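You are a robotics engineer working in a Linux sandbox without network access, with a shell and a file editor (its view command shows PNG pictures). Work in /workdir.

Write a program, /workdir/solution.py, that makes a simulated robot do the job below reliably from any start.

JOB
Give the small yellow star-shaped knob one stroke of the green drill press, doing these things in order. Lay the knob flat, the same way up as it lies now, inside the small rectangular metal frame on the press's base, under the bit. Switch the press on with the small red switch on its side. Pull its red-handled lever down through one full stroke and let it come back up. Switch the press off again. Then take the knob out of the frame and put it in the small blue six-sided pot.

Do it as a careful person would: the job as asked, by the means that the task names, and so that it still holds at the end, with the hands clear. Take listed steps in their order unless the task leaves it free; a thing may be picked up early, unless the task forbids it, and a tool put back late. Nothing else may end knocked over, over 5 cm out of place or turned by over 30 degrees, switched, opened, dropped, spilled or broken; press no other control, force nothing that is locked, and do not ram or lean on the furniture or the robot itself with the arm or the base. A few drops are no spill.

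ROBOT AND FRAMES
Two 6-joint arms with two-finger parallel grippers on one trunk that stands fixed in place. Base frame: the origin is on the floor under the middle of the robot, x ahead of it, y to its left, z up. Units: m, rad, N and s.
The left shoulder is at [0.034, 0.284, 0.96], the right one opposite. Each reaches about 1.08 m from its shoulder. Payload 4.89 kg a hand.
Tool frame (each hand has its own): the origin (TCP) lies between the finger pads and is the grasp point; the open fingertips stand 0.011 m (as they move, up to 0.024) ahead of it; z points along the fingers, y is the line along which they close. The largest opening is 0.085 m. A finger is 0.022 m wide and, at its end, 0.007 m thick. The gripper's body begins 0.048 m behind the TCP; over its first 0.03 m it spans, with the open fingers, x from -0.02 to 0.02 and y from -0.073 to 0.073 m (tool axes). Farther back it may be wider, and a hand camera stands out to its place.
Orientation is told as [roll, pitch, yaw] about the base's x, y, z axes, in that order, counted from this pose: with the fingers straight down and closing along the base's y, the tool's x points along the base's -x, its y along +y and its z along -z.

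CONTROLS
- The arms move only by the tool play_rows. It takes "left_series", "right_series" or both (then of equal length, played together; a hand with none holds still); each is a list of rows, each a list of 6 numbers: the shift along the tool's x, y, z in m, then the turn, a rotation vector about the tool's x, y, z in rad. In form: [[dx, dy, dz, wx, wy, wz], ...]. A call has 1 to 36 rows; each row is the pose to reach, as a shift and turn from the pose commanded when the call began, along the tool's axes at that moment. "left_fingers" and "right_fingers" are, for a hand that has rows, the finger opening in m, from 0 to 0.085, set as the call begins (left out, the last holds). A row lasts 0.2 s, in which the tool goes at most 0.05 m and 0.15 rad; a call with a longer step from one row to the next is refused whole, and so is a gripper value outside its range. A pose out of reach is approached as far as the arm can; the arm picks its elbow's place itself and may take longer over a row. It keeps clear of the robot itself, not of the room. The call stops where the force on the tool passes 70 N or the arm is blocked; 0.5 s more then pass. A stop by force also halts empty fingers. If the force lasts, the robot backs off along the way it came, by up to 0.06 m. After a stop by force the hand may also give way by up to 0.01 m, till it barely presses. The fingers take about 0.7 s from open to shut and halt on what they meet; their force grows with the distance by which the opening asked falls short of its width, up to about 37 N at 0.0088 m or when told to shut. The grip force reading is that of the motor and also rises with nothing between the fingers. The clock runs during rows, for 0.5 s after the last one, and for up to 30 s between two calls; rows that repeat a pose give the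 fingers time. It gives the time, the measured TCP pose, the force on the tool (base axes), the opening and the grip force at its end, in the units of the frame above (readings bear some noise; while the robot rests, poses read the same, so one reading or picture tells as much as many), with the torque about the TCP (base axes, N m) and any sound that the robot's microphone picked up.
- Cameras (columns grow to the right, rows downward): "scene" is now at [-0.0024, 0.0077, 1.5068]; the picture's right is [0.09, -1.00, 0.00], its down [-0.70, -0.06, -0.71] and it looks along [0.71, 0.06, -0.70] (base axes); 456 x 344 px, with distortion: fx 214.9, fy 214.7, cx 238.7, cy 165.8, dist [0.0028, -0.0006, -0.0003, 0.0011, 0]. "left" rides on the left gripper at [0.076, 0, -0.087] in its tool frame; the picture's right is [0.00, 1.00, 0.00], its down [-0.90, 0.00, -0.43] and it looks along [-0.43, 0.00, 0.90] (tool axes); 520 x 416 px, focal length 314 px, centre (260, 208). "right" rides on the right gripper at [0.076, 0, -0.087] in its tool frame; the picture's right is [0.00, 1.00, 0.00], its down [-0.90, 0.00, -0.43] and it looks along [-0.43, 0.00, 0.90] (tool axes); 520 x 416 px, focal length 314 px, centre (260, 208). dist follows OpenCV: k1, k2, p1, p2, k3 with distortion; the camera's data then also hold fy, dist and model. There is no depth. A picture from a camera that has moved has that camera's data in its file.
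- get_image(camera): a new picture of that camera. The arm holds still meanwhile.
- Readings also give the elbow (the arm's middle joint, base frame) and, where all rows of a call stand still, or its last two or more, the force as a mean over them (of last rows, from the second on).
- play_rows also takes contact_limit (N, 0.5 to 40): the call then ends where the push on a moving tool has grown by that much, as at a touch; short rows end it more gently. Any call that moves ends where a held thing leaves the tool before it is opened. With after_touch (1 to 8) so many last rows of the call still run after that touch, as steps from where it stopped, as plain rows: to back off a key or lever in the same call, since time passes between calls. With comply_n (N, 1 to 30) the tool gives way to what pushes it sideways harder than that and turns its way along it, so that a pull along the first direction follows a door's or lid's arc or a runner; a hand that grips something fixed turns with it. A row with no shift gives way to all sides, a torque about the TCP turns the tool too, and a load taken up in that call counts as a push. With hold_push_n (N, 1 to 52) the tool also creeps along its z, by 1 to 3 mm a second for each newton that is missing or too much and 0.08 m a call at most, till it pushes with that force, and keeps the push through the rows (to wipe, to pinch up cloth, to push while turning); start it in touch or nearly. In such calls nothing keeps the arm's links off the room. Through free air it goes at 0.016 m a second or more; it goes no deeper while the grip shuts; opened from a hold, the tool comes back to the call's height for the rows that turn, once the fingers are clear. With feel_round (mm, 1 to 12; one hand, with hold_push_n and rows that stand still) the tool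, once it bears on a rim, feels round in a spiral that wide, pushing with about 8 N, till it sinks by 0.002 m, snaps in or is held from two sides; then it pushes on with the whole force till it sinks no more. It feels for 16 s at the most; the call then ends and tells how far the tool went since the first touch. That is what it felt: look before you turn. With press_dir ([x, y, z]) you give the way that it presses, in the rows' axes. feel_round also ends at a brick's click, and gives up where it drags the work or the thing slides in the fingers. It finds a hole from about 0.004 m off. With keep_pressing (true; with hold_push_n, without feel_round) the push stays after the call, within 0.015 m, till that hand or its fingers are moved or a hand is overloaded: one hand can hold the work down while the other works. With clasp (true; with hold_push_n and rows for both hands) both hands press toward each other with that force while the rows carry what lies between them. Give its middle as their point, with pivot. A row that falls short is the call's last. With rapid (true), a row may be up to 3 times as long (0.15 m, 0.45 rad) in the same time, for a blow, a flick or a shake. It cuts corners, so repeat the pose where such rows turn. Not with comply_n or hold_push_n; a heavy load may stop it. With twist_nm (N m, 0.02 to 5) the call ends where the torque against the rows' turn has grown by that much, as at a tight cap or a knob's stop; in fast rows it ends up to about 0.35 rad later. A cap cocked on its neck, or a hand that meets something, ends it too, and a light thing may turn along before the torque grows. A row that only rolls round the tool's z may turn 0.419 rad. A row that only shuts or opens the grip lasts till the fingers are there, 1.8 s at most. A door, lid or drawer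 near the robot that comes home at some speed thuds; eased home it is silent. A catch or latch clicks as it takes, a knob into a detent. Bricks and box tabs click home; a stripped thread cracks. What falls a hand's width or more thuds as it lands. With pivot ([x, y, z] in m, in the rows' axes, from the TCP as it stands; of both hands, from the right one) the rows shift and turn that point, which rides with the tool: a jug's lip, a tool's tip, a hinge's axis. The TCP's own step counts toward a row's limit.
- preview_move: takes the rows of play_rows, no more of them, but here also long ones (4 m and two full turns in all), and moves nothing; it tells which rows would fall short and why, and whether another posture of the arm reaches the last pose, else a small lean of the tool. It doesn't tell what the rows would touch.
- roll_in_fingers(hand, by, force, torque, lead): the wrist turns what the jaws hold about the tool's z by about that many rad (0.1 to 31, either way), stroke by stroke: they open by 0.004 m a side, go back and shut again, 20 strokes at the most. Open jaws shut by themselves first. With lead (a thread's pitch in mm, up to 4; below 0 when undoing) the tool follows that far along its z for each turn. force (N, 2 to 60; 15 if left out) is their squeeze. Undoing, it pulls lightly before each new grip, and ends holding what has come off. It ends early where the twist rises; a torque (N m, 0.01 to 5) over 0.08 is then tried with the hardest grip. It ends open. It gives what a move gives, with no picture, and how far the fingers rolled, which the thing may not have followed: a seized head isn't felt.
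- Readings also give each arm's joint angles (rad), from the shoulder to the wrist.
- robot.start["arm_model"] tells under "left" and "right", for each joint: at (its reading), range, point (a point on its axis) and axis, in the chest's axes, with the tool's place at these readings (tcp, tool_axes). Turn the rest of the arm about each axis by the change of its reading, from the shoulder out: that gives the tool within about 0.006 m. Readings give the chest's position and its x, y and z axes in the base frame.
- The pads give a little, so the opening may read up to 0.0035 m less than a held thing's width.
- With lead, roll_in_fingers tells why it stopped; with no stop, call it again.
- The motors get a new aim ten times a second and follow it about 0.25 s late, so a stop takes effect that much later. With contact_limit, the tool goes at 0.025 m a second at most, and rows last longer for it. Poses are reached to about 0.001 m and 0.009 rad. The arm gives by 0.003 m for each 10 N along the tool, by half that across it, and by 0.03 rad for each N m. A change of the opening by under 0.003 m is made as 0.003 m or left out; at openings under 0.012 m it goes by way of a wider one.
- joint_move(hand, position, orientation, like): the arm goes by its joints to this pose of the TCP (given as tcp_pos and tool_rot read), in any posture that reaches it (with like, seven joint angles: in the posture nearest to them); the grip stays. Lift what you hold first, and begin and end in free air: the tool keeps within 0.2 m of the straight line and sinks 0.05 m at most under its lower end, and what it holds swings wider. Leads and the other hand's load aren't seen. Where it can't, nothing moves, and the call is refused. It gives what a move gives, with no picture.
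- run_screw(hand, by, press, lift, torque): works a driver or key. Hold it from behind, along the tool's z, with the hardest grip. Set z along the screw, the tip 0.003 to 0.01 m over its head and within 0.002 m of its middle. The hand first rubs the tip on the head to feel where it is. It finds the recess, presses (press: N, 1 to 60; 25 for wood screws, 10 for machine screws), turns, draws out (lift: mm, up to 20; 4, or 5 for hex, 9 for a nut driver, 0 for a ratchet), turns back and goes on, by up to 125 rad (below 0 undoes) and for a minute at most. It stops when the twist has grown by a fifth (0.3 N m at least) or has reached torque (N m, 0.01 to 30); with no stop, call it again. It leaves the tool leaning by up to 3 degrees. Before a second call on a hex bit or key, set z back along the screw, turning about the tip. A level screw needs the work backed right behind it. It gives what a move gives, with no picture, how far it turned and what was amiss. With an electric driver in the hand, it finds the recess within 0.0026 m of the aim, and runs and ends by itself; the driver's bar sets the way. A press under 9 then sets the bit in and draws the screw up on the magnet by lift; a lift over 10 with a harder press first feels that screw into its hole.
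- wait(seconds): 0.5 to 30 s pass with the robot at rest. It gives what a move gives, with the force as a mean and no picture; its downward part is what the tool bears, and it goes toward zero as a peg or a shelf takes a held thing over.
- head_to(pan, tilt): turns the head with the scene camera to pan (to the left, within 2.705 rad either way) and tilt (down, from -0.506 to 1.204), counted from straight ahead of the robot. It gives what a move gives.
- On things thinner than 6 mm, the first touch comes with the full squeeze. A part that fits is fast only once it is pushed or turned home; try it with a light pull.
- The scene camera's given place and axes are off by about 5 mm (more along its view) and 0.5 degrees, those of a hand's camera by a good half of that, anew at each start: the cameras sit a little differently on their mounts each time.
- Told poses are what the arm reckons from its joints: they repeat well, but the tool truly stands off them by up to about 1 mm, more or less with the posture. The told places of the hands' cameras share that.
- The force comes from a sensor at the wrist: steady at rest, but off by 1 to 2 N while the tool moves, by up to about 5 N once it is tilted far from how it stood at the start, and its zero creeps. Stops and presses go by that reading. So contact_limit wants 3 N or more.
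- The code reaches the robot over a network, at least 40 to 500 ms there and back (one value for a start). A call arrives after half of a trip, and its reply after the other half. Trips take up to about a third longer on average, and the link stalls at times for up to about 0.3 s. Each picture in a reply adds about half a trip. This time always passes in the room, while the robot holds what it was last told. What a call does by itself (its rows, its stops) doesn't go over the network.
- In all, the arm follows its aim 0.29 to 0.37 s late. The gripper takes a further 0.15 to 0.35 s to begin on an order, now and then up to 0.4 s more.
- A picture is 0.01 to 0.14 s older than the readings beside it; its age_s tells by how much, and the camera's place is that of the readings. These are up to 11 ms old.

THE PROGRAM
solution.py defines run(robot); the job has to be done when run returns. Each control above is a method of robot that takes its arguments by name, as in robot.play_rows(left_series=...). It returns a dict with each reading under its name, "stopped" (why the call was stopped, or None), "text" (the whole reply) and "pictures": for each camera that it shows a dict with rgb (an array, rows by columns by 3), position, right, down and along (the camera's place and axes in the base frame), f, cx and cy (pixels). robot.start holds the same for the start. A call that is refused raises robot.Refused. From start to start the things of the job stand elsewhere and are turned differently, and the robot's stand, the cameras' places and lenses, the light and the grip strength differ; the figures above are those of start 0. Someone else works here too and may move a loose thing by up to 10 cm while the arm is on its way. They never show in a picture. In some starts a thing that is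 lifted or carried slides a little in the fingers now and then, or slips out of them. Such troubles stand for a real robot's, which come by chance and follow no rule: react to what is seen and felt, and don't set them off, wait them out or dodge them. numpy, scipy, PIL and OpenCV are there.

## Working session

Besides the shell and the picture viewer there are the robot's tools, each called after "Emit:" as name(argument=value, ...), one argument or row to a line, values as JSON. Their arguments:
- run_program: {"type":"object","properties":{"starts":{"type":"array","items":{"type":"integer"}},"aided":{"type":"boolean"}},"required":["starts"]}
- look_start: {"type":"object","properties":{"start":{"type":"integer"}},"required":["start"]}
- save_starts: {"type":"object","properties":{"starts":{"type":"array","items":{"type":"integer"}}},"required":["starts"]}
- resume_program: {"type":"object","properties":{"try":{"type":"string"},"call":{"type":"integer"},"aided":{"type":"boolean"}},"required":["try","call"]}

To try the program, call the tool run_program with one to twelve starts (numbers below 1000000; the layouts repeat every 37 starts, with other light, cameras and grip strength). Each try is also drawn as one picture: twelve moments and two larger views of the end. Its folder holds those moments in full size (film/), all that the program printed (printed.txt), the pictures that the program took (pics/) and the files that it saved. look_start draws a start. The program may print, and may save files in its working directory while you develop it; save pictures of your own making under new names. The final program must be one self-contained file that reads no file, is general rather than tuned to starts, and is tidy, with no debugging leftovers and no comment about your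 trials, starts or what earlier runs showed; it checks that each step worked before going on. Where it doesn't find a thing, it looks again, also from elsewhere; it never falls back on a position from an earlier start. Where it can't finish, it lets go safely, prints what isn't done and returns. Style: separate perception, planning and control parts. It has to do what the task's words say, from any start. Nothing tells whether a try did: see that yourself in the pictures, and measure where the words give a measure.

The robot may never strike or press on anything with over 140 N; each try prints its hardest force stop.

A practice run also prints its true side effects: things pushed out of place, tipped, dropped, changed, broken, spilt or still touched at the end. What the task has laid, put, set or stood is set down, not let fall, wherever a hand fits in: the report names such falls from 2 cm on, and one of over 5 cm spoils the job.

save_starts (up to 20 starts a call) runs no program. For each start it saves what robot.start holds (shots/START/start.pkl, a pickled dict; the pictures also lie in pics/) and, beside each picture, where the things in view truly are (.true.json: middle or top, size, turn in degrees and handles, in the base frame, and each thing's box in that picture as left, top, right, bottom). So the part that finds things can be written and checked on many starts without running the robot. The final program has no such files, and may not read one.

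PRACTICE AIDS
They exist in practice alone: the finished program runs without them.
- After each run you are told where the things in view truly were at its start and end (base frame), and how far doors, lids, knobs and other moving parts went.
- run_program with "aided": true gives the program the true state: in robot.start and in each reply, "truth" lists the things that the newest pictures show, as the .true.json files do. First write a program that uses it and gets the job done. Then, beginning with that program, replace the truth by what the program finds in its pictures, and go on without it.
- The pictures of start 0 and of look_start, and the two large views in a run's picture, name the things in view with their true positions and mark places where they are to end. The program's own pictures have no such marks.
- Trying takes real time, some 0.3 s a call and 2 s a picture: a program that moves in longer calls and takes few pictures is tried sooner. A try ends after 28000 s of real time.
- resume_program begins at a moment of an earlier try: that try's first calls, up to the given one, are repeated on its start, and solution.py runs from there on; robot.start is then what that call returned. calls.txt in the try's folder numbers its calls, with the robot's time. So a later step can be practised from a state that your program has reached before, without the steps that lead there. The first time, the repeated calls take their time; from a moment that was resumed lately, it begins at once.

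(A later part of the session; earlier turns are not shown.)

```bash
cd /workdir; cat src/c_percept.py
```

```text
# =============================================================================
# Perception
# =============================================================================

COLOURS = {
    "red": lambda r, g, b: r - 2.1 * np.maximum(g, b) - 4,
    "yellow": lambda r, g, b: np.minimum(0.48 * g - b, g - 0.52 * r) - 2,
    "blue": lambda r, g, b: np.minimum(b - 1.12 * g, b - 1.2 * r) - 3,
}


class View:
    """A picture with its camera. A hand camera's view also keeps the tool's pose and opening."""

    def __init__(self, picture, side=None, tool=None, gap=None):
        self.rgb = picture["rgb"].astype(np.float32)
        self.smooth = cv2.GaussianBlur(self.rgb, (0, 0), 0.7).transpose(2, 0, 1)
        self.focal = picture["f"]
        self.centre = np.array([picture["cx"], picture["cy"]]) - 0.5
        axes = np.array([picture["right"], picture["down"], picture["along"]]).T
        self.camera = pose(picture["position"], Rotation.from_matrix(axes).as_matrix())
        self.side, self.tool, self.gap = side, tool, gap

    def project(self, points, frame=np.eye(4)):
        seen = to_outer(inverse(self.camera) @ frame, points)
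        return self.focal * seen[..., :2] / np.maximum(seen[..., 2:], 0.01) + self.centre

    def rays(self, pixels):
        flat = (np.asarray(pixels) - self.centre) / self.focal
        return unit(np.concatenate([flat, np.ones_like(flat[..., :1])], -1)) @ self.camera[:3, :3].T

    def on_plane(self, pixel, point, normal=Z):
        ray, origin = self.rays(pixel), self.camera[:3, 3]
        return origin + ray * ((point - origin) @ normal) / (ray @ normal)

    def pixel_size(self, point):
        return to_inner(self.camera, point)[2] / self.focal

    def inside(self, pixels, margin=0):
        size = np.array(self.rgb.shape[1::-1]) - 1
        return ((pixels >= margin) & (pixels <= size - margin)).all(-1)

    def past_the_fingers(self, pixels):
        """The pixels that the camera's own fingers don't cover."""
        if self.tool is None:
            return pixels
        hand = hand_spheres(self.gap)
        fingers = placed(self.tool, hand[hand[:, 2] > -0.045])
        misses = np.linalg.norm(np.cross(self.rays(pixels)[:, None], fingers[:, :3] - self.camera[:3, 3]), axis=-1)
        return pixels[(misses > fingers[:, 3] + 0.001).all(1)]

    def colour(self, name):
        """A map that is above zero where the picture has the colour."""
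        return COLOURS[name](*self.smooth)

    def blobs(self, name, least_area=6):
        """Middle, area and mask of each patch of a colour."""
        count, labels, stats, middles = cv2.connectedComponentsWithStats((self.colour(name) > 0).astype(np.uint8))
        areas = stats[:, cv2.CC_STAT_AREA]
        return [(middles[i], areas[i], labels == i) for i in range(1, count) if areas[i] >= least_area]


def sample(image, pixels, outside=0.0):
    return map_coordinates(image, [pixels[..., 1], pixels[..., 0]], order=1, cval=outside)


# ---- The press --------------------------------------------------------------

class PressFinder:
    """Finds the press to about a centimetre by its green outline and its red handle."""

    def __init__(self, view):
        self.view = view
        r, g, b = view.smooth
        self.green = np.clip(np.minimum(g - r + 0.08 * (g + r), 1.2 * g - b) / (0.2 * (g + r) + 5), 0, 1)
        self.red = (view.colour("red") > 0).astype(np.float32)
        self.corners = [part.corners() for part in PRESS_GREEN.values()]

    def drawn(self, corner_sets, press):
        mask = np.zeros(self.green.shape, np.uint8)
        for corners in corner_sets:
            hull = cv2.convexHull(np.int32(16 * self.view.project(corners, press)))
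            cv2.fillConvexPoly(mask, hull, 1, shift=4)
        return mask

    def likeness(self, press):
        body = self.drawn(self.corners, press)
        reach = int(np.clip(0.015 / self.view.pixel_size(press[:3, 3]), 2, 20))
        around = cv2.dilate(body, np.ones((2 * reach + 1,) * 2, np.uint8)) - body
        handle = self.drawn([HANDLE.corners()], press)
        return cv2.mean(self.green, body)[0] - cv2.mean(self.green, around)[0] + 0.2 * cv2.mean(self.red, handle)[0]

    def refine(self, press):
        def moved(change):
            return press @ level_pose(*change[:2], 0, 6 * change[2])

        simplex = np.vstack([np.zeros(3), 0.015 * np.eye(3)])
        best = minimize(lambda change: -self.likeness(moved(change)), np.zeros(3), method="Nelder-Mead",
                        options={"initial_simplex": simplex, "xatol": 3e-4, "fatol": 1e-3})
        return -best.fun, moved(best.x)

    def search(self):
        """The press's pose, or None."""
        body = np.vstack([(corners[::3] + corners.mean(0)) / 2 for corners in self.corners])
        bench = [(x, y, -PLATE_THICKNESS) for x in (-0.11, -0.03, 0.05) for y in (-0.11, 0.11)]
        places = np.array(list(itertools.product(np.arange(0.2, 1.2, 0.015), np.arange(-0.9, 0.9, 0.015),
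                                                 [PLATE_HEIGHT])))
        guesses = []
        for angle in rad(np.arange(-105, 106, 15)):
            def share(image, points):
                return sample(image, self.view.project(places[:, None] + points @ turn(Z, angle).T)).mean(1)

            scores = share(self.green, body) - share(self.green, bench) + 0.3 * share(self.red, [HANDLE.middle])
            guesses.append((scores.max(), level_pose(*places[scores.argmax()], angle)))
        guesses.sort(key=lambda guess: -guess[0])
        score, press = max((self.refine(guess) for _, guess in guesses[:4]), key=lambda found: found[0])
        return press if score > 0.5 else None


def plate_marks():
    """Stripes on the base plate, as rows: middle, direction across, half width, 1 if bright else -1."""
    long_half, short_half = FRAME_INSIDE + FRAME_WALL / 2
    rows = []
    for sign in (-1, 1):
        rows += [(x, sign * short_half, FRAME_WALL, *Y, FRAME_WALL / 2, 1) for x in np.linspace(-0.024, 0.024, 5)]
        rows += [(sign * long_half, y, FRAME_WALL, *X, FRAME_WALL / 2, 1) for y in (-0.012, 0, 0.012)]
        rows += [(*(WINDOW_MIDDLE + sign * y * Y), *X, WINDOW_HALF[0], -1) for y in (0.006, 0.018)]
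        rows += [(*(WINDOW_MIDDLE + sign * 0.003 * X), *Y, WINDOW_HALF[1], -1)]
    return np.array(rows)


def stripe_middle(profile, half, flank):
    """Index of the middle of a bright stripe in a profile, or None."""
    kernel = np.r_[np.full(flank, -0.5 / flank), np.full(2 * half + 1, 1 / (2 * half + 1)), np.full(flank, -0.5 / flank)]
    response = np.convolve(profile, kernel, "valid")
    if response.max() < 10:
        return None
    middle = response.argmax() + half + flank
    level = np.median(profile[middle - half + 5:middle + half - 4])
    edges = []
    for sign in (-1, 1):
        steps = np.arange(half - 15, half + flank + 1)
        slope = profile[middle + sign * steps]
        threshold = (level + slope[-flank:].min()) / 2
        falls = np.flatnonzero((slope[:-1] >= threshold) & (slope[1:] < threshold))
        if not len(falls):
            return None
        edges.append(middle + sign * steps[falls[-1]])
    return np.mean(edges)


def measure_marks(view, press, reach):
    """The marks that a view shows, and the pixel where each one's middle is seen."""
    step, flank = 1e-4, 25
    images = {1: view.rgb[..., ::2].min(-1), -1: -view.rgb[..., 1]}
    strange = np.maximum(view.colour("yellow"), view.colour("blue"))
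    marks, pixels = [], []
    for mark in plate_marks():
        middle, across, half, sign = mark[:3], mark[3:6], mark[6], mark[7]
        span = reach + half + flank * step
        offsets = np.arange(-span, span, step)
        strip = middle + offsets[:, None, None] * across + np.outer(np.linspace(-0.003, 0.003, 7), np.cross(across, Z))
        strip = view.project(strip, press)
        if not view.inside(strip).all() or (sample(strange, strip) > 0).mean() > 0.1:
            continue
        found = stripe_middle(sample(images[sign], strip).mean(1), round(half / step), flank)
        if found is not None:
            marks.append(mark)
            pixels.append(view.project(middle + (found * step - span) * across, press))
    return np.reshape(marks, (-1, 8)), np.reshape(pixels, (-1, 2))


def mark_errors(view, press, marks, pixels):
    """How many pixels each seen mark lies across its stripe."""
    expected = view.project(marks[:, :3], press)
    along = unit(view.project(marks[:, :3] + 0.001 * np.cross(marks[:, 3:6], Z), press) - expected)
    return (pixels - expected)[:, 0] * along[:, 1] - (pixels - expected)[:, 1] * along[:, 0]


def softened(errors):
    """Errors, in their own spreads, with the pull of outliers bounded."""
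    return errors / (1 + (errors / 2) ** 2) ** 0.35


class Survey:
    """The press's pose and the true mounts of the hand cameras, from views of the base plate."""

    MOUNT_SPREAD = np.repeat([0.003, 0.005], 3)
    POSTURE_SPREAD = np.repeat([0.0004, 0.0012], 3)
    PIXEL_SPREAD = 0.3

    def __init__(self, press):
        self.press = press
        self.mounts = {"left": np.zeros(6), "right": np.zeros(6)}
        self.views = []

    def place(self, view, posture=np.zeros(6)):
        view.camera = view.tool @ CAMERA_MOUNT @ nudge(self.mounts[view.side] + posture)
        return view

    def add(self, view):
        """Take in a view. False if it shows too little of the marks."""
        own = self.fitted_alone(view)
        if own is None:
            return False
        self.views.append((view, *own))
        self.adjust()
        return True

    def fitted_alone(self, view, spread=np.array([0.004] * 3 + [0.01] * 3), reaches=(0.009, 0.004, 0.002)):
        """Move a view's camera till its marks fit; gives the marks and their pixels, or None."""
        posture = np.zeros(6)
        for reach in reaches:
            seen = measure_marks(self.place(view, posture), self.press, reach)
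            if len(seen[0]) < 8:
                self.place(view)
                return None

            def errors(scaled):
                self.place(view, scaled * spread)
                return np.r_[softened(mark_errors(view, self.press, *seen) / (250 * reach * self.PIXEL_SPREAD)), scaled]

            posture = least_squares(errors, posture / spread).x * spread
        good = np.abs(mark_errors(self.place(view, posture), self.press, *seen)) < 1.0
        if good.sum() < max(8, 0.7 * len(good)):
            self.place(view)
            return None
        return seen[0][good], seen[1][good]

    def adjust(self):
        before = level_pose(*self.press[:2, 3], PLATE_HEIGHT, heading(self.press))
        spreads = np.r_[0.02, 0.02, 0.0005, 0.1, np.tile(self.MOUNT_SPREAD, 2), np.tile(self.POSTURE_SPREAD, len(self.views))]

        def errors(scaled):
            values = scaled * spreads
            self.press = before @ level_pose(*values[:4])
            self.mounts = {"left": values[4:10], "right": values[10:16]}
            seen = [mark_errors(self.place(view, posture), self.press, marks, pixels)
                    for (view, marks, pixels), posture in zip(self.views, values[16:].reshape(-1, 6))]
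            return np.r_[softened(np.concatenate(seen) / self.PIXEL_SPREAD), scaled]

        errors(least_squares(errors, np.zeros(len(spreads)), max_nfev=15).x)

    def anchored(self, view):
        """The view with its camera placed by the marks that it shows, if there are enough of them."""
        self.fitted_alone(view, 2 * self.POSTURE_SPREAD, (0.003, 0.002))
        return view


def switch_travel(view, press):
    """How far the switch's red slider stands from OFF, or None if it isn't seen."""
    travels = np.linspace(-0.01, SWITCH_TRAVEL + 0.01, 171)
    track = view.project(SWITCH_OFF - np.outer(travels, X), press)
    pixel = view.pixel_size(to_outer(press, SWITCH_OFF))
    for middle, area, _ in view.blobs("red", 20):
        misses = np.linalg.norm(track - middle, axis=1) * pixel
        if misses.min() < 0.012 and 0.004 < np.sqrt(area) * pixel < 0.02:
            return travels[misses.argmin()]
    return None


def handle_seen(view, press, angle):
    """Whether the red handle is seen where it stands with the lever pulled by an angle."""
    pixels = view.project(np.outer(np.linspace(0.16, 0.205, 10), Z), press @ lever_frame(angle))
    return (sample(view.colour("red"), pixels) > 0).mean() >= 0.5


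# ---- The knob and the pot ---------------------------------------------------

Sighting = collections.namedtuple("Sighting", "pose agreement")
GOOD_AGREEMENT, CLEAR_AGREEMENT = 0.68, 0.85
STANDING_SPREAD = np.array([0.03, 0.03, 0.001, 1e-4, 1e-4, 1.0])
FALLEN_SPREAD = np.array([0.02, 0.02, 0.02, 0.5, 0.5, 1.0])
IN_HAND_SPREAD = np.array([0.0007, 0.001, 0.004, 0.01, 0.12, 0.2])
BENCH_AREA = Box((-0.22, -0.45, -1), (0.27, 0.3, 1))


def agreement(sighting):
    return sighting.agreement


def outline(view, thing, mask, screen, count=140):
    """Pixels along a patch's edge, where that is sharp and doesn't border on a screen, a thing that may hide it."""
    x, y, width, height = cv2.boundingRect(mask.astype(np.uint8))
    patch = np.pad(mask[y:y + height, x:x + width].astype(np.float32), 3)
    fine = cv2.resize(cv2.GaussianBlur(patch, (0, 0), 0.6), None, fx=4, fy=4)
    edges = cv2.findContours(np.uint8(fine > 0.45 * fine.max()), cv2.RETR_EXTERNAL, cv2.CHAIN_APPROX_NONE)[0]
    edge = np.vstack(edges)[:, 0]
    pixels = (edge[::len(edge) // count + 1] + 0.5) / 4 - 3.5 + (x, y)
    sharpness = sample(np.hypot(*np.gradient(view.colour(thing.COLOUR))), pixels)
    own = view.inside(pixels, 2) & (sharpness > 0.35 * np.median(sharpness))
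    if screen is not None:
        own &= sample(cv2.dilate(view.colour(screen.COLOUR), np.ones((15, 15), np.uint8)), pixels) <= 0
    return view.past_the_fingers(pixels[own])


def standing_outline(view, thing, press, mask):
    """A standing thing's outline, but for where the metal frame's walls hide or mirror it."""
    pixels = outline(view, thing, mask, Pot if thing is Knob else Knob)
    origin, rays = to_inner(press, view.camera[:3, 3]), view.rays(pixels) @ press[:3, :3]
    hidden = np.zeros(len(pixels), bool)
    for height in np.linspace(0, FRAME_WALL, 6):
        points = origin + rays * ((height - origin[2]) / rays[:, 2:])
        beyond = (np.abs(points[:, :2]) - FRAME_INSIDE).max(1)
        hidden |= (beyond > -0.001) & (beyond < 0.002)
    return pixels[~hidden]


def points_on_rays(view, thing, pixels, place):
    """For each pixel, close points along the stretch of its ray that passes a thing."""
    rays, origin = view.rays(pixels), view.camera[:3, 3]
    depths = rays @ (to_outer(place, thing.HEIGHT / 2 * Z) - origin)
    return origin + (depths[:, None] + np.linspace(-1.4, 1.4, 70) * thing.RADIUS)[..., None] * rays[:, None]


def fit_outlines(thing, outlines, guess, spread, about):
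    """The pose near a guess at which the rays through outlines, each a view and its pixels, just graze the thing.

    The spread tells how far it may shift along and turn about the axes of the given frame.
    """
    if min(len(pixels) for _, pixels in outlines) < 20:
        return Sighting(guess, 0.0)
    points = np.vstack([points_on_rays(view, thing, pixels, guess) for view, pixels in outlines])
    pixel = np.mean([view.pixel_size(guess[:3, 3]) for view, _ in outlines])

    def moved(scaled):
        return about @ nudge(scaled[:6] * spread) @ inverse(about) @ guess

    def misses(scaled):
        erosion = 0.5 * (1 + scaled[6]) * pixel
        return (thing.distance(to_inner(moved(scaled), points)).min(1) + erosion) / (0.0002 + 0.5 * pixel)

    best = least_squares(lambda scaled: np.r_[0.4 * softened(misses(scaled)), scaled], np.zeros(7),
                         x_scale="jac", max_nfev=30).x
    return Sighting(moved(best), np.mean(np.exp(-0.5 * (misses(best) / 1.5) ** 2)))


def support_under(press, point):
    """Height of the base plate or of the bench, whichever lies under a point."""
    on_plate = PRESS_GREEN["plate"].distance(to_inner(press, point) * (1, 1, 0)) <= 0
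    return press[2, 3] - (0 if on_plate else PLATE_THICKNESS)


def patches(view, thing, press):
    """Foot point and outline of each lone patch on the bench that has a thing's colour and size."""
    coloured = view.colour(thing.COLOUR) > 0
    for middle, area, mask in view.blobs(thing.COLOUR):
        height = support_under(press, view.on_plane(middle, press[:3, 3] + thing.MIDDLE * Z))
        point = view.on_plane(middle, (height + thing.MIDDLE) * Z)
        width = np.sqrt(4 * area / np.pi) * view.pixel_size(point)
        if BENCH_AREA.distance(to_inner(press, point)) > 0 or not 0.55 < width / thing.WIDTH < 1.45:
            continue
        around = cv2.dilate(mask.astype(np.uint8), np.ones((9, 9), np.uint8)) > mask
        if coloured[around].mean() < 0.08:
            yield point - thing.MIDDLE * Z, standing_outline(view, thing, press, mask)


def find_standing(view, thing, press):
    """Sightings of a thing standing upright on the bench or on the press, the likeliest first."""
    sightings = []
    for foot, pixels in patches(view, thing, press):
        guesses = [level_pose(*foot, part * thing.PERIOD) for part in (0, 1 / 3, 2 / 3)]
        fits = [fit_outlines(thing, [(view, pixels)], guess, STANDING_SPREAD, guess) for guess in guesses]
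        sightings.append(max(fits, key=agreement))
    return sorted(sightings, key=agreement, reverse=True)


def patch_at(view, thing, place):
    """The mask of the patches of a thing's colour that lie where it should be seen."""
    middle = to_outer(place, thing.MIDDLE * Z)
    size = thing.WIDTH / view.pixel_size(middle)
    mask = np.zeros(view.rgb.shape[:2], bool)
    for centre, _, patch in view.blobs(thing.COLOUR, 0.02 * size ** 2):
        if np.linalg.norm(centre - view.project(middle)) < 0.7 * size:
            mask |= patch
    return mask


def find_fallen(views, press, place):
    """A sighting of the knob near a place, whichever way up it lies, from views of different sides."""
    masks = [(view, patch_at(view, Knob, place)) for view in views]
    outlines = [(view, standing_outline(view, Knob, press, mask)) for view, mask in masks if mask.any()]
    outlines = [(view, pixels) for view, pixels in outlines if len(pixels) >= 20]
    sights = np.reshape([view.camera[:3, 2] for view, _ in outlines], (-1, 3))
    if (sights @ sights.T).min(initial=1.0) > np.cos(rad(25)):
        return Sighting(place, 0.0)
    to_middle = pose(Knob.MIDDLE * Z)

    def fitted(middle):
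        seen = fit_outlines(Knob, outlines, middle @ inverse(to_middle), FALLEN_SPREAD, middle)
        height = underside(placed(seen.pose, Knob.spheres())) - press[2, 3]
        rests = min(abs(height - level) for level in (-PLATE_THICKNESS, 0.0, FRAME_WALL)) < 0.0045
        return seen if rests else Sighting(seen.pose, 0.6 * seen.agreement)

    leans = [(0, 0), (0, 180), *itertools.product(range(0, 360, 60), (45, 90, 135))]
    rough = [fitted(place @ to_middle @ pose(rotation=turn(Z, azimuth) @ turn(Y, tilt))) for azimuth, tilt in rad(leans)]
    return max((fitted(seen.pose @ level_pose(0, 0, Knob.MIDDLE, part * Knob.PERIOD))
                for seen in sorted(rough, key=agreement)[-3:] for part in (0, 1 / 3, 2 / 3)), key=agreement)


def still_there(view, thing, press, place):
    """Whether a thing is seen at a place. Partly hidden or in glare, its colour has to lie within its shape."""
    mask = patch_at(view, thing, place)
    if mask.sum() < 0.1 * (thing.WIDTH / view.pixel_size(place[:3, 3])) ** 2:
        return False
    seen = fit_outlines(thing, [(view, standing_outline(view, thing, press, mask))], place, STANDING_SPREAD, place)
    pixels = np.argwhere(mask)[::mask.sum() // 400 + 1, ::-1]
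    within = thing.distance(to_inner(place, points_on_rays(view, thing, pixels, place))).min(1) < 0.002
    debug("still there", thing.NAME, seen.agreement, apart(seen.pose, place), within.mean())
    return apart(seen.pose, place) < 0.0045 if seen.agreement > GOOD_AGREEMENT else within.mean() > 0.93


def knob_in_hand(view, held, pot):
    """The knob's pose in the tool's frame: as it was taken, unless the view shows that it has slid."""
    knob = view.tool @ held
    mask = patch_at(view, Knob, knob)
    if not mask.any():
        return held
    over_pot = pot is not None and apart(knob, pot) < Pot.RADIUS
    pixels = outline(view, Knob, mask, None if over_pot else Pot)
    shaded_top = to_outer(knob, Knob.HEIGHT * Z)
    from_top = np.linalg.norm(pixels - view.project(shaded_top), axis=1) * view.pixel_size(shaded_top)
    pixels = pixels[from_top > 1.15 * Knob.HUB_RADIUS]
    across = view.tool[:3, 1]
    ahead = unit(np.cross(across, knob[:3, 2]))
    hub = pose(to_outer(knob, 0.8 * Knob.HEIGHT * Z), np.column_stack([ahead, across, np.cross(ahead, across)]))

    def fitted(pitch, spin):
        moved = hub @ pose(rotation=turn(Y, pitch) @ turn(Z, spin))
        return fit_outlines(Knob, [(view, pixels)], moved @ inverse(hub) @ knob, IN_HAND_SPREAD, moved)

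    seen = fitted(0.0, 0.0)
    if seen.agreement < 0.65:
        turns = itertools.product(rad([-40, -20, 0, 20, 40]), rad([-24, 0, 24]))
        best = max((fitted(*angles) for angles in turns), key=agreement)
        seen = best if best.agreement > seen.agreement + 0.1 else seen
    change = offset(hub, seen.pose @ inverse(knob) @ hub)
    debug("in hand", seen.agreement, change)
    slid = seen.agreement > 0.5 and (np.abs(change[:5]) > (0.003, 0.003, 0.0018, 0.1, 0.12)).any()
    return inverse(view.tool) @ seen.pose if slid else held


def knob_in_pot(view, pot):
    """Whether a view from above shows the knob's warm colour in the shade on the pot's floor."""
    level = Pot.FLOOR + Knob.STAR_HEIGHT
    points = np.vstack([part * Knob.rim()[::4] for part in (0.15, 0.4, 0.7)]) + level * Z
    camera = to_inner(pot, view.camera[:3, 3])
    at_mouth = points + (camera - points) * (Pot.HEIGHT - level) / (camera[2] - level)
    pixels = view.project(points[Pot.beyond_wall(at_mouth) < -2 * Pot.WALL], pot)
    red, _, blue = (sample(channel, pixels) for channel in view.smooth)
    debug("warm", len(pixels), np.sum(red > 1.3 * blue + 1), red.sum() / (len(red) + 0.1), blue.sum() / (len(red) + 0.1))
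    return np.sum(red > 1.3 * blue + 1) > max(3, 0.4 * len(pixels))
```

Emit:
run_program(
  starts=[9028,9030,9032,9045,9049,9055],
)

```text
start 9028: the program ran to its end; ended at 455 s after 166 calls; force stops 0; side effects: none; picture: runs/023_start9028/film.png
truly, at the start (base frame, m): printed star knob middle [0.752, -0.057, 0.752], turned 112.0 degrees; drill press jig top [0.612, 0.074, 0.76], turned -45.0 degrees; drill press power switch middle [0.642, 0.159, 0.935], slid to 0.0 (shut 0.0, open 0.014); drill press lever middle [0.64, 0.033, 1.029], turned to -0.0 degrees (shut 0.0, open 78.0); printed plant pot middle [0.58, 0.277, 0.768], turned 18.0 degrees; drill press ram middle [0.613, 0.075, 0.943], slid to -0.0 (shut 0.0, open 0.055); drill press chuck middle [0.612, 0.074, 0.861], turned to 0.0 degrees (shut 0.0, open 360.0)
truly, at the end (base frame, m): printed star knob middle [0.672, 0.262, 0.756], turned -4.0 degrees; drill press jig top [0.612, 0.074, 0.76], turned -45.0 degrees; drill press lever middle [0.64, 0.033, 1.029], turned to -0.0 degrees (shut 0.0, open 78.0); printed plant pot middle [0.672, 0.261, 0.768], turned 18.0 degrees; model car middle [0.318, 0.841, 0.928], turned 105.0 degrees; red model car front wheels middle [0.329, 0.8, 0.913], turned to -0.0 degrees (shut 0.0, open 360.0); filament spool middle [0.211, 0.962, 0.71], turned -39.0 degrees; filament spool middle [0.28, 0.893, 0.71], turned -83.0 degrees; model car middle [0.46, 0.7, 0.928], turned 120.0 degrees; filament spool middle [0.337, 0.836, 0.71], turned 43.0 degrees
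truly, parts that move: drill press power switch slides from 0 (shut) to 14 (open) mm: 0 at the start, 0 to 14 on the way, -0 at the end; drill press lever turns from 0 (shut) to 78 (open) degrees: -0 at the start, -0 to 76.6 on the way, -0 at the end; drill press ram slides from 0 (shut) to 55 (open) mm: -0 at the start, -0 to 53.5 on the way, -0 at the end; drill press chuck turns from 0 (shut) to 360 (open) degrees: 0 at the start, 0 to 153981 on the way, 153981 at the end; red model car front wheels turns from 0 (shut) to 360 (open) degrees: -0 at the start, -0 to -0 on the way, -0 at the end; blue model car rear wheels turns from 0 (shut) to 360 (open) degrees: -0 at the start, -0 to -0 on the way, -0 at the end; disc sander disc turns from 0 (shut) to 360 (open) degrees: 0 at the start, 0 to 0 on the way, 0 at the end; blue model car front wheels turns from 0 (shut) to 360 (open) degrees: -0 at the start, -0 to -0 on the way, -0 at the end
Setback: the knob slipped out of the fingers.
Setback: the knob slipped out of the fingers.
Setback: there is no free way for the right arm.
The job is done.

start 9030: the program ran to its end; ended at 427 s after 140 calls; force stops 0; side effects: none; picture: runs/023_start9030/film.png
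truly, at the start (base frame, m): printed star knob middle [0.728, -0.06, 0.752], turned -3.0 degrees; drill press jig top [0.612, 0.074, 0.76], turned -45.0 degrees; drill press power switch middle [0.642, 0.159, 0.935], slid to 0.0 (shut 0.0, open 0.014); drill press lever middle [0.64, 0.033, 1.029], turned to -0.0 degrees (shut 0.0, open 78.0); printed plant pot middle [0.524, 0.238, 0.768], turned -108.0 degrees; drill press ram middle [0.613, 0.075, 0.943], slid to -0.0 (shut 0.0, open 0.055); drill press chuck middle [0.612, 0.074, 0.861], turned to 0.0 degrees (shut 0.0, open 360.0)
truly, at the end (base frame, m): printed star knob middle [0.525, 0.239, 0.756], turned 64.0 degrees; drill press jig top [0.612, 0.074, 0.76], turned -45.0 degrees; drill press power switch middle [0.642, 0.159, 0.935], slid to 0.0 (shut 0.0, open 0.014); drill press lever middle [0.64, 0.033, 1.029], turned to -0.0 degrees (shut 0.0, open 78.0); printed plant pot middle [0.524, 0.238, 0.768], turned -108.0 degrees; model car middle [0.46, 0.7, 0.928], turned 120.0 degrees
truly, parts that move: drill press power switch slides from 0 (shut) to 14 (open) mm: 0 at the start, 0 to 14 on the way, 0 at the end; drill press lever turns from 0 (shut) to 78 (open) degrees: -0 at the start, -0 to 76.6 on the way, -0 at the end; drill press ram slides from 0 (shut) to 55 (open) mm: -0 at the start, -0 to 53.4 on the way, -0 at the end; drill press chuck turns from 0 (shut) to 360 (open) degrees: 0 at the start, 0 to 169937 on the way, 169937 at the end; blue model car rear wheels turns from 0 (shut) to 360 (open) degrees: -0 at the start, -0 to -0 on the way, -0 at the end; disc sander disc turns from 0 (shut) to 360 (open) degrees: 0 at the start, 0 to 0 on the way, 0 at the end; disc sander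 power switch slides from 0 (shut) to 14 (open) mm: 0 at the start, 0 to 0 on the way, 0 at the end; red model car front wheels turns from 0 (shut) to 360 (open) degrees: -0 at the start, -0 to -0 on the way, -0 at the end
Setback: the knob slipped out of the fingers.
Setback: the knob slipped out of the fingers.
The job is done.

start 9032: the program ran to its end; ended at 452 s after 161 calls; force stops 0; side effects: none; picture: runs/023_start9032/film.png
truly, at the start (base frame, m): printed star knob middle [0.617, -0.258, 0.752], turned 32.0 degrees; drill press jig top [0.485, -0.08, 0.76], turned -90.0 degrees; drill press power switch middle [0.567, -0.041, 0.935], slid to 0.0 (shut 0.0, open 0.014); drill press lever middle [0.476, -0.129, 1.029], turned to -0.0 degrees (shut 0.0, open 78.0); printed plant pot middle [0.575, 0.033, 0.768], turned 126.0 degrees; drill press ram middle [0.487, -0.08, 0.943], slid to -0.0 (shut 0.0, open 0.055)
truly, at the end (base frame, m): printed star knob middle [0.577, 0.032, 0.756], turned -141.0 degrees; drill press jig top [0.485, -0.08, 0.76], turned -90.0 degrees; drill press power switch middle [0.567, -0.041, 0.935], slid to -0.0 (shut 0.0, open 0.014); drill press lever middle [0.476, -0.129, 1.029], turned to -0.0 degrees (shut 0.0, open 78.0); printed plant pot middle [0.577, 0.032, 0.768], turned 126.0 degrees
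truly, parts that move: drill press power switch slides from 0 (shut) to 14 (open) mm: 0 at the start, 0 to 14 on the way, -0 at the end; drill press lever turns from 0 (shut) to 78 (open) degrees: -0 at the start, -0 to 76.6 on the way, -0 at the end; drill press ram slides from 0 (shut) to 55 (open) mm: -0 at the start, -0 to 53.5 on the way, -0 at the end; drill press chuck turns from 0 (shut) to 360 (open) degrees: 0 at the start, 0 to 148491 on the way, 148491 at the end; disc sander disc turns from 0 (shut) to 360 (open) degrees: 0 at the start, 0 to 0 on the way, 0 at the end; blue model car front wheels turns from 0 (shut) to 360 (open) degrees: -0 at the start, -0 to -0 on the way, -0 at the end
Setback: the knob slipped out of the fingers.
Setback: the knob slipped out of the fingers.
Setback: there is no free way for the right arm.
The job is done.

start 9045: the program ran to its end; ended at 580 s after 195 calls; force stops 0; side effects: none; picture: runs/023_start9045/film.png
truly, at the start (base frame, m): printed star knob middle [0.822, -0.194, 0.752], turned -60.0 degrees; drill press jig top [0.685, -0.08, 0.76], turned -90.0 degrees; drill press power switch middle [0.767, -0.041, 0.935], slid to 0.0 (shut 0.0, open 0.014); drill press lever middle [0.676, -0.129, 1.029], turned to -0.0 degrees (shut 0.0, open 78.0); printed plant pot middle [0.629, 0.096, 0.768], turned -132.0 degrees
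truly, at the end (base frame, m): printed star knob middle [0.635, 0.052, 0.759], turned -116.0 degrees; drill press jig top [0.685, -0.08, 0.76], turned -90.0 degrees; drill press lever middle [0.676, -0.129, 1.029], turned to -0.0 degrees (shut 0.0, open 78.0); printed plant pot middle [0.629, 0.096, 0.768], turned -131.0 degrees
truly, parts that move: drill press power switch slides from 0 (shut) to 14 (open) mm: 0 at the start, 0 to 14 on the way, -0 at the end; drill press lever turns from 0 (shut) to 78 (open) degrees: -0 at the start, -0 to 76.5 on the way, -0 at the end; drill press ram slides from 0 (shut) to 55 (open) mm: -0 at the start, -0 to 53.4 on the way, -0 at the end; drill press chuck turns from 0 (shut) to 360 (open) degrees: 0 at the start, 0 to 157043 on the way, 157043 at the end; disc sander disc turns from 0 (shut) to 360 (open) degrees: 0 at the start, 0 to 0 on the way, 0 at the end
Setback: the knob slipped out of the fingers.
Setback: the knob slipped out of the fingers.
Setback: there is no free way for the right arm.
Setback: there is no free way for the right arm.
Setback: there is no free way for the right arm.
Setback: there is no free way for the right arm.
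Setback: there is no free way for the right arm.
Setback: there is no free way for the right arm.
Setback: there is no free way for the right arm.
Setback: there is no free way for the right arm.
Stopped, because it didn't work in several attempts. Not done: put the knob in the pot; move the hands clear.

start 9049: the program ran to its end; ended at 435 s after 146 calls; force stops 0; side effects: none; picture: runs/023_start9049/film.png
truly, at the start (base frame, m): printed star knob middle [0.921, -0.198, 0.752], turned 58.0 degrees; drill press jig top [0.785, 0.02, 0.76], turned -90.0 degrees; drill press power switch middle [0.867, 0.059, 0.935], slid to 0.0 (shut 0.0, open 0.014); drill press lever middle [0.776, -0.029, 1.029], turned to -0.0 degrees (shut 0.0, open 78.0); printed plant pot middle [0.765, 0.208, 0.768], turned 124.0 degrees; drill press ram middle [0.787, 0.02, 0.943], slid to -0.0 (shut 0.0, open 0.055)
truly, at the end (base frame, m): printed star knob middle [0.762, 0.208, 0.756], turned 141.0 degrees; drill press jig top [0.785, 0.02, 0.76], turned -90.0 degrees; drill press power switch middle [0.867, 0.059, 0.935], slid to -0.0 (shut 0.0, open 0.014); drill press lever middle [0.776, -0.029, 1.029], turned to -0.0 degrees (shut 0.0, open 78.0); printed plant pot middle [0.763, 0.207, 0.768], turned 127.0 degrees
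truly, parts that move: drill press power switch slides from 0 (shut) to 14 (open) mm: 0 at the start, 0 to 14 on the way, -0 at the end; drill press lever turns from 0 (shut) to 78 (open) degrees: -0 at the start, -0 to 76.6 on the way, -0 at the end; drill press ram slides from 0 (shut) to 55 (open) mm: -0 at the start, -0 to 53.5 on the way, -0 at the end; drill press chuck turns from 0 (shut) to 360 (open) degrees: 0 at the start, 0 to 158715 on the way, 158715 at the end; disc sander disc turns from 0 (shut) to 360 (open) degrees: 0 at the start, 0 to 0 on the way, 0 at the end
Setback: the knob slipped out of the fingers.
Setback: the knob slipped out of the fingers.
The job is done.

start 9055: the program ran to its end; ended at 392 s after 139 calls; force stops 0; side effects: none; picture: runs/023_start9055/film.png
truly, at the start (base frame, m): printed star knob middle [0.662, -0.648, 0.752], turned 169.0 degrees; drill press jig top [0.535, -0.43, 0.76], turned -90.0 degrees; drill press power switch middle [0.617, -0.391, 0.935], slid to 0.0 (shut 0.0, open 0.014); drill press lever middle [0.526, -0.479, 1.029], turned to -0.0 degrees (shut 0.0, open 78.0); printed plant pot middle [0.399, -0.48, 0.768], turned 22.0 degrees; drill press ram middle [0.537, -0.43, 0.943], slid to -0.0 (shut 0.0, open 0.055); drill press chuck middle [0.535, -0.43, 0.861], turned to 0.0 degrees (shut 0.0, open 360.0)
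truly, at the end (base frame, m): printed star knob middle [0.399, -0.481, 0.756], turned 62.0 degrees; drill press jig top [0.535, -0.43, 0.76], turned -90.0 degrees; drill press power switch middle [0.617, -0.391, 0.935], slid to -0.0 (shut 0.0, open 0.014); drill press lever middle [0.526, -0.479, 1.029], turned to -0.0 degrees (shut 0.0, open 78.0); printed plant pot middle [0.399, -0.48, 0.768], turned 22.0 degrees
truly, parts that move: drill press power switch slides from 0 (shut) to 14 (open) mm: 0 at the start, 0 to 14 on the way, -0 at the end; drill press lever turns from 0 (shut) to 78 (open) degrees: -0 at the start, -0 to 76.5 on the way, -0 at the end; drill press ram slides from 0 (shut) to 55 (open) mm: -0 at the start, -0 to 53.4 on the way, -0 at the end; drill press chuck turns from 0 (shut) to 360 (open) degrees: 0 at the start, 0 to 150382 on the way, 150382 at the end; disc sander disc turns from 0 (shut) to 360 (open) degrees: 0 at the start, 0 to 0 on the way, 0 at the end
Setback: the knob slipped out of the fingers.
Setback: the knob slipped out of the fingers.
The job is done.
```

```bash
cd /workdir; for s in 9045 9028 9032; do echo == $s; sed -n '/STEP put the knob/,$p' runs/023_start$s/log.txt | grep -v "survey\|   aim" | cut -c1-220 | head -50; done
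```

```text
== 9045
[305.6 v25] STEP put the knob in the pot
[323.2 v26] seen pot 0.98 [-56.2 175.9 -20.2] 18.7
[323.2 v26] warm 45 0 1.7929 15.8749
[327.2 v27] seen knob 0.83 [-10.4  -0.5   0.6] 17.5
[330.6 v28] still there knob 0.8705 0.0007 1.0
[337.7 v28] gripped 0.016
[343.1 v28] INJECT drop at 0.5007 [-0.057   0.0869  0.0217]
PRINT Setback: the knob slipped out of the fingers.
[379.5 v32] noticed pot 0.9699 0.0013
[385.4 v33] seen pot 0.99 [-55.7 176.6 -20.1] 19.1
[385.4 v33] warm 45 0 4.2686 20.983
[389.8 v34] seen knob 0.35 [-47.1 137.1 -20.3] -25.7
[389.8 v34] fallen 0.00 [-47.1 137.1 -20.3] tilt 0.0 az -144 under -20.3
[393.4 v35] seen knob 0.29 [-38.4 140.1 -19.9] 28.8
[393.4 v35] fallen 0.92 [-40.4 125.4  -0.1] tilt 89.0 az 154 under -19.8
[405.7 v35] FAIL right 0 [-1.957 -0.218  2.272  2.058  1.573 -1.173] [-1.9558 -0.2179  2.2729  2.0577  1.572  -1.1718] [[0.06 0.06]]
PRINT Setback: there is no free way for the right arm.
[418.0 v36] seen pot 0.97 [-56.2 176.5 -19.8] 19.1
[418.0 v36] warm 45 0 1.7956 15.2357
[423.1 v37] seen knob 0.24 [-41.2 129.9 -20. ] 9.1
[423.1 v37] fallen 0.00 [-41.2 129.9 -20. ] tilt 0.0 az 17 under -20.0
[426.2 v38] seen knob 0.31 [-44.4 134.4 -19.8] -28.2
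[426.2 v38] fallen 0.00 [-44.4 134.4 -19.8] tilt 0.0 az 120 under -19.8
[430.4 v39] seen knob 0.44 [-35.4 134.6 -19.8] 5.2
[430.4 v39] fallen 0.31 [-42.  128.1 -14.6] tilt 14.0 az 54 under -17.9
[439.7 v40] seen knob 0.40 [-38.  136.6 -19.6] -31.5
[439.7 v40] fallen 0.74 [-39.6 125.8  -1. ] tilt 88.0 az 155 under -20.7
[439.7 v40] FAIL right 0 [ 0.438  0.511  1.759  2.543  1.477 -0.335] [ 0.4375  0.5121  1.7595  2.5439  1.4758 -0.3342] [[0.0265 0.0403]]
PRINT Setback: there is no free way for the right arm.
[453.6 v41] seen pot 0.98 [-55.6 174.9 -20. ] 18.9
[453.6 v41] warm 45 0 2.0313 18.2672
[456.5 v42] seen knob 0.24 [-42.7 130.6 -20.4] 11.6
[456.5 v42] fallen 0.00 [-42.7 130.6 -20.4] tilt 0.0 az 65 under -20.4
[459.9 v43] seen knob 0.31 [-44.5 134.  -20.2] -28.0
[459.9 v43] fallen 0.00 [-44.5 134.  -20.2] tilt 0.0 az 110 under -20.2
[463.9 v44] seen knob 0.40 [-36.6 136.1 -19.5] 10.6
[463.9 v44] fallen 0.70 [-39.8 125.3  -0.9] tilt 87.3 az 155 under -20.6
[463.9 v44] FAIL right 0 [ 0.442  0.522  1.803  2.632  1.468 -0.328] [ 0.4414  0.5225  1.8023  2.6315  1.4678 -0.3289] [[0.0339 0.053 ]]
PRINT Setback: there is no free way for the right arm.
[475.4 v45] seen pot 0.98 [-55.7 174.9 -19.9] 19.0
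[475.4 v45] warm 45 0 1.8429 18.3732
[478.7 v46] seen knob 0.23 [-43.9 133.8 -20.4] 23.7
[478.7 v46] fallen 0.00 [-43.9 133.8 -20.4] tilt 0.0 az 103 under -20.4
[482.1 v47] seen knob 0.33 [-41.4 138.1 -19.4] -30.2
[482.1 v47] fallen 0.72 [-39.9 126.1  -2.3] tilt 86.8 az 156 under -21.8
[482.1 v47] FAIL right 0 [ 0.524  0.656  1.868  3.053  1.63  -1.201] [ 0.5239  0.6561  1.8658  3.0513  1.6316 -1.2011] [[0.0233 0.06  ]]
PRINT Setback: there is no free way for the right arm.
[490.4 v48] seen pot 0.98 [-55.5 175.  -19.9] 19.1
[490.4 v48] warm 45 0 2.0321 18.5565
[494.0 v49] seen knob 0.24 [-42.7 130.1 -20.2] 11.1
== 9028
[269.8 v25] STEP put the knob in the pot
[292.2 v26] seen pot 0.98 [122.  166.3 -19.8] 3.5
[292.2 v26] warm 45 0 4.4757 10.9761
[299.6 v27] seen knob 0.85 [-10.4   0.4   0.7] -33.7
[303.5 v28] still there knob 0.9115 0.0012 1.0
[309.9 v28] gripped 0.0151
[314.6 v28] INJECT drop at 0.2637 [-0.0349  0.0617  0.0175]
PRINT Setback: the knob slipped out of the fingers.
[323.5 v29] seen pot 0.83 [178.8  87.9 -20.5] 0.7
[328.6 v30] seen pot 0.85 [179.2  88.1 -20.6] -0.0
[328.6 v30] warm 25 0 1.1586 6.8261
[331.9 v31] seen knob 0.95 [-31.1  61.2   0.1] 11.0
[331.9 v31] fallen 0.00 [-31.1  61.2   0.1] tilt 0.0 az 3 under 0.1
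[335.2 v32] seen knob 0.96 [-31.1  61.    0.6] 10.9
[335.2 v32] fallen 0.96 [-31.2  61.1   0.1] tilt 3.0 az 34 under -0.6
[345.4 v33] still there knob 0.9056 0.0003 1.0
[351.0 v33] gripped 0.016
[353.0 v33] no low way
[353.0 v33] FAIL right 0 [ 0.599  0.604  1.904  2.986  1.508 -0.176] [ 0.5996  0.6031  1.9035  2.9848  1.5095 -0.1751] [[0.0236 0.06  ]]
PRINT Setback: there is no free way for the right arm.
[362.8 v33] set down 0.2487 0.0005
[389.3 v35] noticed pot 0.9654 0.0009
[404.1 v38] seen pot 0.99 [178.6  88.9 -19.8] 0.9
[404.1 v38] warm 45 0 4.1178 12.4775
[410.3 v39] seen knob 0.97 [ -29.5 -158.4  -19.1] 16.2
[414.0 v40] still there knob 0.9736 0.0001 1.0
[419.8 v40] gripped 0.0156
[430.3 v41] in hand 0.9308 [-0.      0.0003 -0.0008 -0.0018  0.01    0.0241]
[430.3 v41] still there pot 0.727 0.0013 1.0
[436.4 v41] in pot [-0.0002  0.001  -0.0007]
[447.6 v42] seen pot 0.98 [175.3  89.9 -19.8] 2.7
[447.6 v42] warm 45 45 30.1733 6.8504
[447.6 v42] STEP move the hands clear
PRINT The job is done.
== 9032
[280.5 v25] STEP put the knob in the pot
[291.1 v27] noticed pot 0.9413 0.0007
[305.1 v30] seen pot 0.97 [ 89.9 113.  -20.6] -23.7
[305.1 v30] warm 45 0 4.6719 16.6498
[308.4 v31] seen knob 0.83 [-11.5   0.1   1.2] -10.0
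[311.1 v32] still there knob 0.8167 0.0007 1.0
[317.7 v32] gripped 0.0156
[322.9 v32] INJECT drop at 0.4673 [-0.0069  0.0742  0.0337]
PRINT Setback: the knob slipped out of the fingers.
[347.1 v33] seen pot 0.94 [ 90.5 112.6 -19.8] -23.5
[347.1 v33] warm 45 0 4.1918 15.4291
[352.6 v34] seen knob 0.82 [  2.4  62.7 -17.7] -6.5
[352.6 v34] fallen 0.00 [  2.4  62.7 -17.7] tilt 0.0 az 85 under -17.7
[359.5 v35] seen knob 0.97 [-5.9 71.2  0.2] -7.1
[359.5 v35] fallen 0.95 [-5.9 71.4 -0.2] tilt 0.6 az 71 under -0.4
[369.7 v36] still there knob 0.9534 0.0004 1.0
[375.5 v36] gripped 0.0156
[377.5 v36] no low way
[377.5 v36] FAIL right 0 [0.709 0.48  2.145 3.028 1.909 0.641] [0.7083 0.4794 2.145  3.0277 1.9088 0.6397] [[0.0248 0.0587]]
PRINT Setback: there is no free way for the right arm.
[387.9 v36] set down 0.312 -0.0007
[406.7 v37] seen pot 0.96 [ 90.1 113.  -20.6] -23.7
[406.7 v37] warm 45 0 3.8846 14.8886
[410.9 v38] seen knob 0.96 [ -30.3 -159.6  -19.3] 29.9
[413.9 v39] still there knob 0.9658 0.0007 1.0
[420.0 v39] gripped 0.0156
[427.6 v40] in hand 0.9293 [ 0.0002  0.0004 -0.0005  0.0056  0.0266  0.0205]
[427.6 v40] still there pot 0.9275 0.0001 1.0
[433.8 v40] in pot [ 0.0009 -0.0004  0.0002]
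[443.8 v41] seen pot 0.96 [ 91.9 112.3 -19.8] -23.7
[443.8 v41] warm 45 44 34.3629 9.6521
[443.8 v41] STEP move the hands clear
PRINT The job is done.
```

```bash
cd /workdir; for d in runs/01[4-9]_* runs/02*; do a=$(grep -c "PRINT Setback: the knob slipped" $d/log.txt); b=$(grep -c "INJECT drop" $d/log.txt); c=$(grep -c "knob isn't where\|noticed pot.* 0.0[2-9]" $d/log.txt); if [ $a -gt $b ] || [ $c -gt 0 ]; then echo $d slips $a inj $b moved $c; fi; done; ls -d runs/01[4-9]_* runs/02* | wc -l; for d in runs/01[89]_* runs/02[23]*; do echo $d $(grep -h "^.*fallen 0.[6-9]" $d/log.txt | sed 's/.*tilt \([0-9.]*\).*/\1/' | tr '\n' ' '); done
```

```text
runs/016_start8694 slips 0 inj 0 moved 2
runs/016_start9001 slips 1 inj 0 moved 2
runs/016_start9002 slips 0 inj 0 moved 2
runs/016_start9003 slips 0 inj 0 moved 2
runs/016_start9004 slips 0 inj 0 moved 2
runs/016_start9005 slips 0 inj 0 moved 3
runs/017_start9013 slips 3 inj 2 moved 0
runs/017_start9017 slips 3 inj 2 moved 8
runs/018_start9012 slips 2 inj 2 moved 1
runs/018_start9013 slips 3 inj 2 moved 0
runs/018_start9016 slips 2 inj 2 moved 2
runs/019_start9024 slips 3 inj 2 moved 0
runs/020_start9049 slips 1 inj 0 moved 0
runs/022_start9052 slips 3 inj 2 moved 0
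68
runs/018_start9010 133.8 91.6 3.5
runs/018_start9011 3.6 0.4
runs/018_start9012 1.2 12.1
runs/018_start9013 12.5 177.3 134.8 89.0 1.1
runs/018_start9014 8.9 0.9
runs/018_start9015 2.9 11.1
runs/018_start9016 1.5 133.3 45.8 135.3 133.3 134.8 134.7 135.2 47.2
runs/018_start9017
runs/019_start9020 1.2 2.7
runs/019_start9022 0.9 8.7
runs/019_start9024 1.5 8.7 1.2
runs/019_start9026 0.9 12.6
runs/019_start9029 3.3 0.7
runs/019_start9031 2.0
runs/019_start9034 1.3 89.1 0.6
runs/019_start9036 5.3 1.4 4.4 3.2 2.7 1.8 3.0 1.4
runs/022_start9036 1.3 5.8
runs/022_start9052 88.8 3.2 1.8
runs/023_start9028 134.5 89.5 1.3 3.0
runs/023_start9030 133.9 134.3 3.8 44.5
runs/023_start9032 133.7 90.0 1.3 0.6
runs/023_start9045 136.9 90.8 3.7 89.0 88.0 87.3 86.8 88.0 86.7 86.7 86.8
runs/023_start9049 3.1 172.9 132.3 3.1
runs/023_start9055 135.0 88.8 2.8 1.2
```

```bash
cd /workdir/dev; python show.py 023_start9045 v34 v35 v38 v39 2>&1 | tail -3; cat show.py; cat t_right.py
```

```text
    f=glob.glob(f'/workdir/runs/{run}/v{int(a):02d}_*.pkl')[0]
                                        ~~~^^^
ValueError: invalid literal for int() with base 10: 'v34'
"""show.py run v1 v2 ...: sheet of saved views"""
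import sys,glob,pickle,cv2,numpy as np
from vis import sheet
ims=[];run=None
for a in sys.argv[1:]:
    if '_' in a: run=a; continue
    f=glob.glob(f'/workdir/runs/{run}/v{int(a):02d}_*.pkl')[0]
    im=np.ascontiguousarray(pickle.load(open(f,'rb'))['pic']['rgb'][...,::-1]); im=cv2.resize(im,(520,416))
    cv2.putText(im,f'{run} {a}',(5,15),0,0.5,(255,255,0)); ims.append(im)
sheet(ims,min(3,len(ims)))
from t_plan import *
rng=np.random.default_rng(int(sys.argv[1]))
def lying(P,x,y,az,t):
    k=P@pose((x,y,0),turn(Z,az)@turn(Y,t)@turn(Z,rng.uniform(0,6))); 
    pts=to_outer(k,np.vstack([Knob.rim(),Knob.rim()+0.0115*Z,0.008*unit(Knob.rim())+0.024*Z]))
    return shifted(k,(support_under(P,k[:3,3])-pts[:,2].min())*Z)
for trial in range(int(sys.argv[2])):
    n=rng.integers(37); s,P,W,K,O,pl,pk,q=setup(n)
    while True:
        x,y=rng.uniform(-0.16,0.06),rng.uniform(-0.22,0.18)
        side=max(abs(x-0.0275)-0.1005,abs(y)-0.072)
        if abs(side)>0.025 and apart(P@pose((x,y,0)),O)>0.06 and not(x>0.04 and abs(y)<0.05): break
    K=lying(P,x,y,rng.uniform(-np.pi,np.pi),rad(rng.choice([135,135,135,90,180])))
    out='%2d %4d %4d'%(n,1000*x,1000*y); t=time.time()
    for r in range(4):
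        k=inverse(P)@K; tilt=np.degrees(np.arccos(k[2,2])); az=np.arctan2(k[1,2],k[0,2]); out+=' | t%3d az%4d'%(tilt,np.degrees(az))
        W.places[Knob]=K
        ps={g:picks_for_bench(pl[g],K) for g in pl}; h=min(pl,key=lambda h:cheapest(ps[h]).cost+(1.2 if h=='left' else 0))
        if not ps[h]: out+=' NO PICK'; break
        p=ps[h][0]; ok=pl[h].transit(q[h],p.poses[0],hand_spheres(WIDEST_GAP)) is not None
        held=inverse(p.poses[-1])@K; del W.places[Knob]
        sd=set_downs(pl[h],held); out+=' %s %s %s'%(h[0],azt(P,p.poses[-1]),'' if ok else 'NOWAY')
        if not sd: out+=' NO SETDOWN'; break
        hand=hand_spheres(STAR_GAP,held)
        low=[pl[h].low_way(p.poses[0],d.poses[0],hand,held) is not None for d in sd[:2]]
        k=inverse(P)@sd[0].poses[-1]@held; tilt=np.degrees(np.arccos(k[2,2])); az=np.arctan2(k[1,2],k[0,2])
        out+=' -> %3d %s'%(tilt,'low' if any(low) else 'HIGH')
        if tilt<68: out+=' UP'; break
        K=lying(P,*k[:2,3],az,rad(90 if tilt<105 else 135))
    print(out,'%.0fs'%(time.time()-t),flush=True)
```

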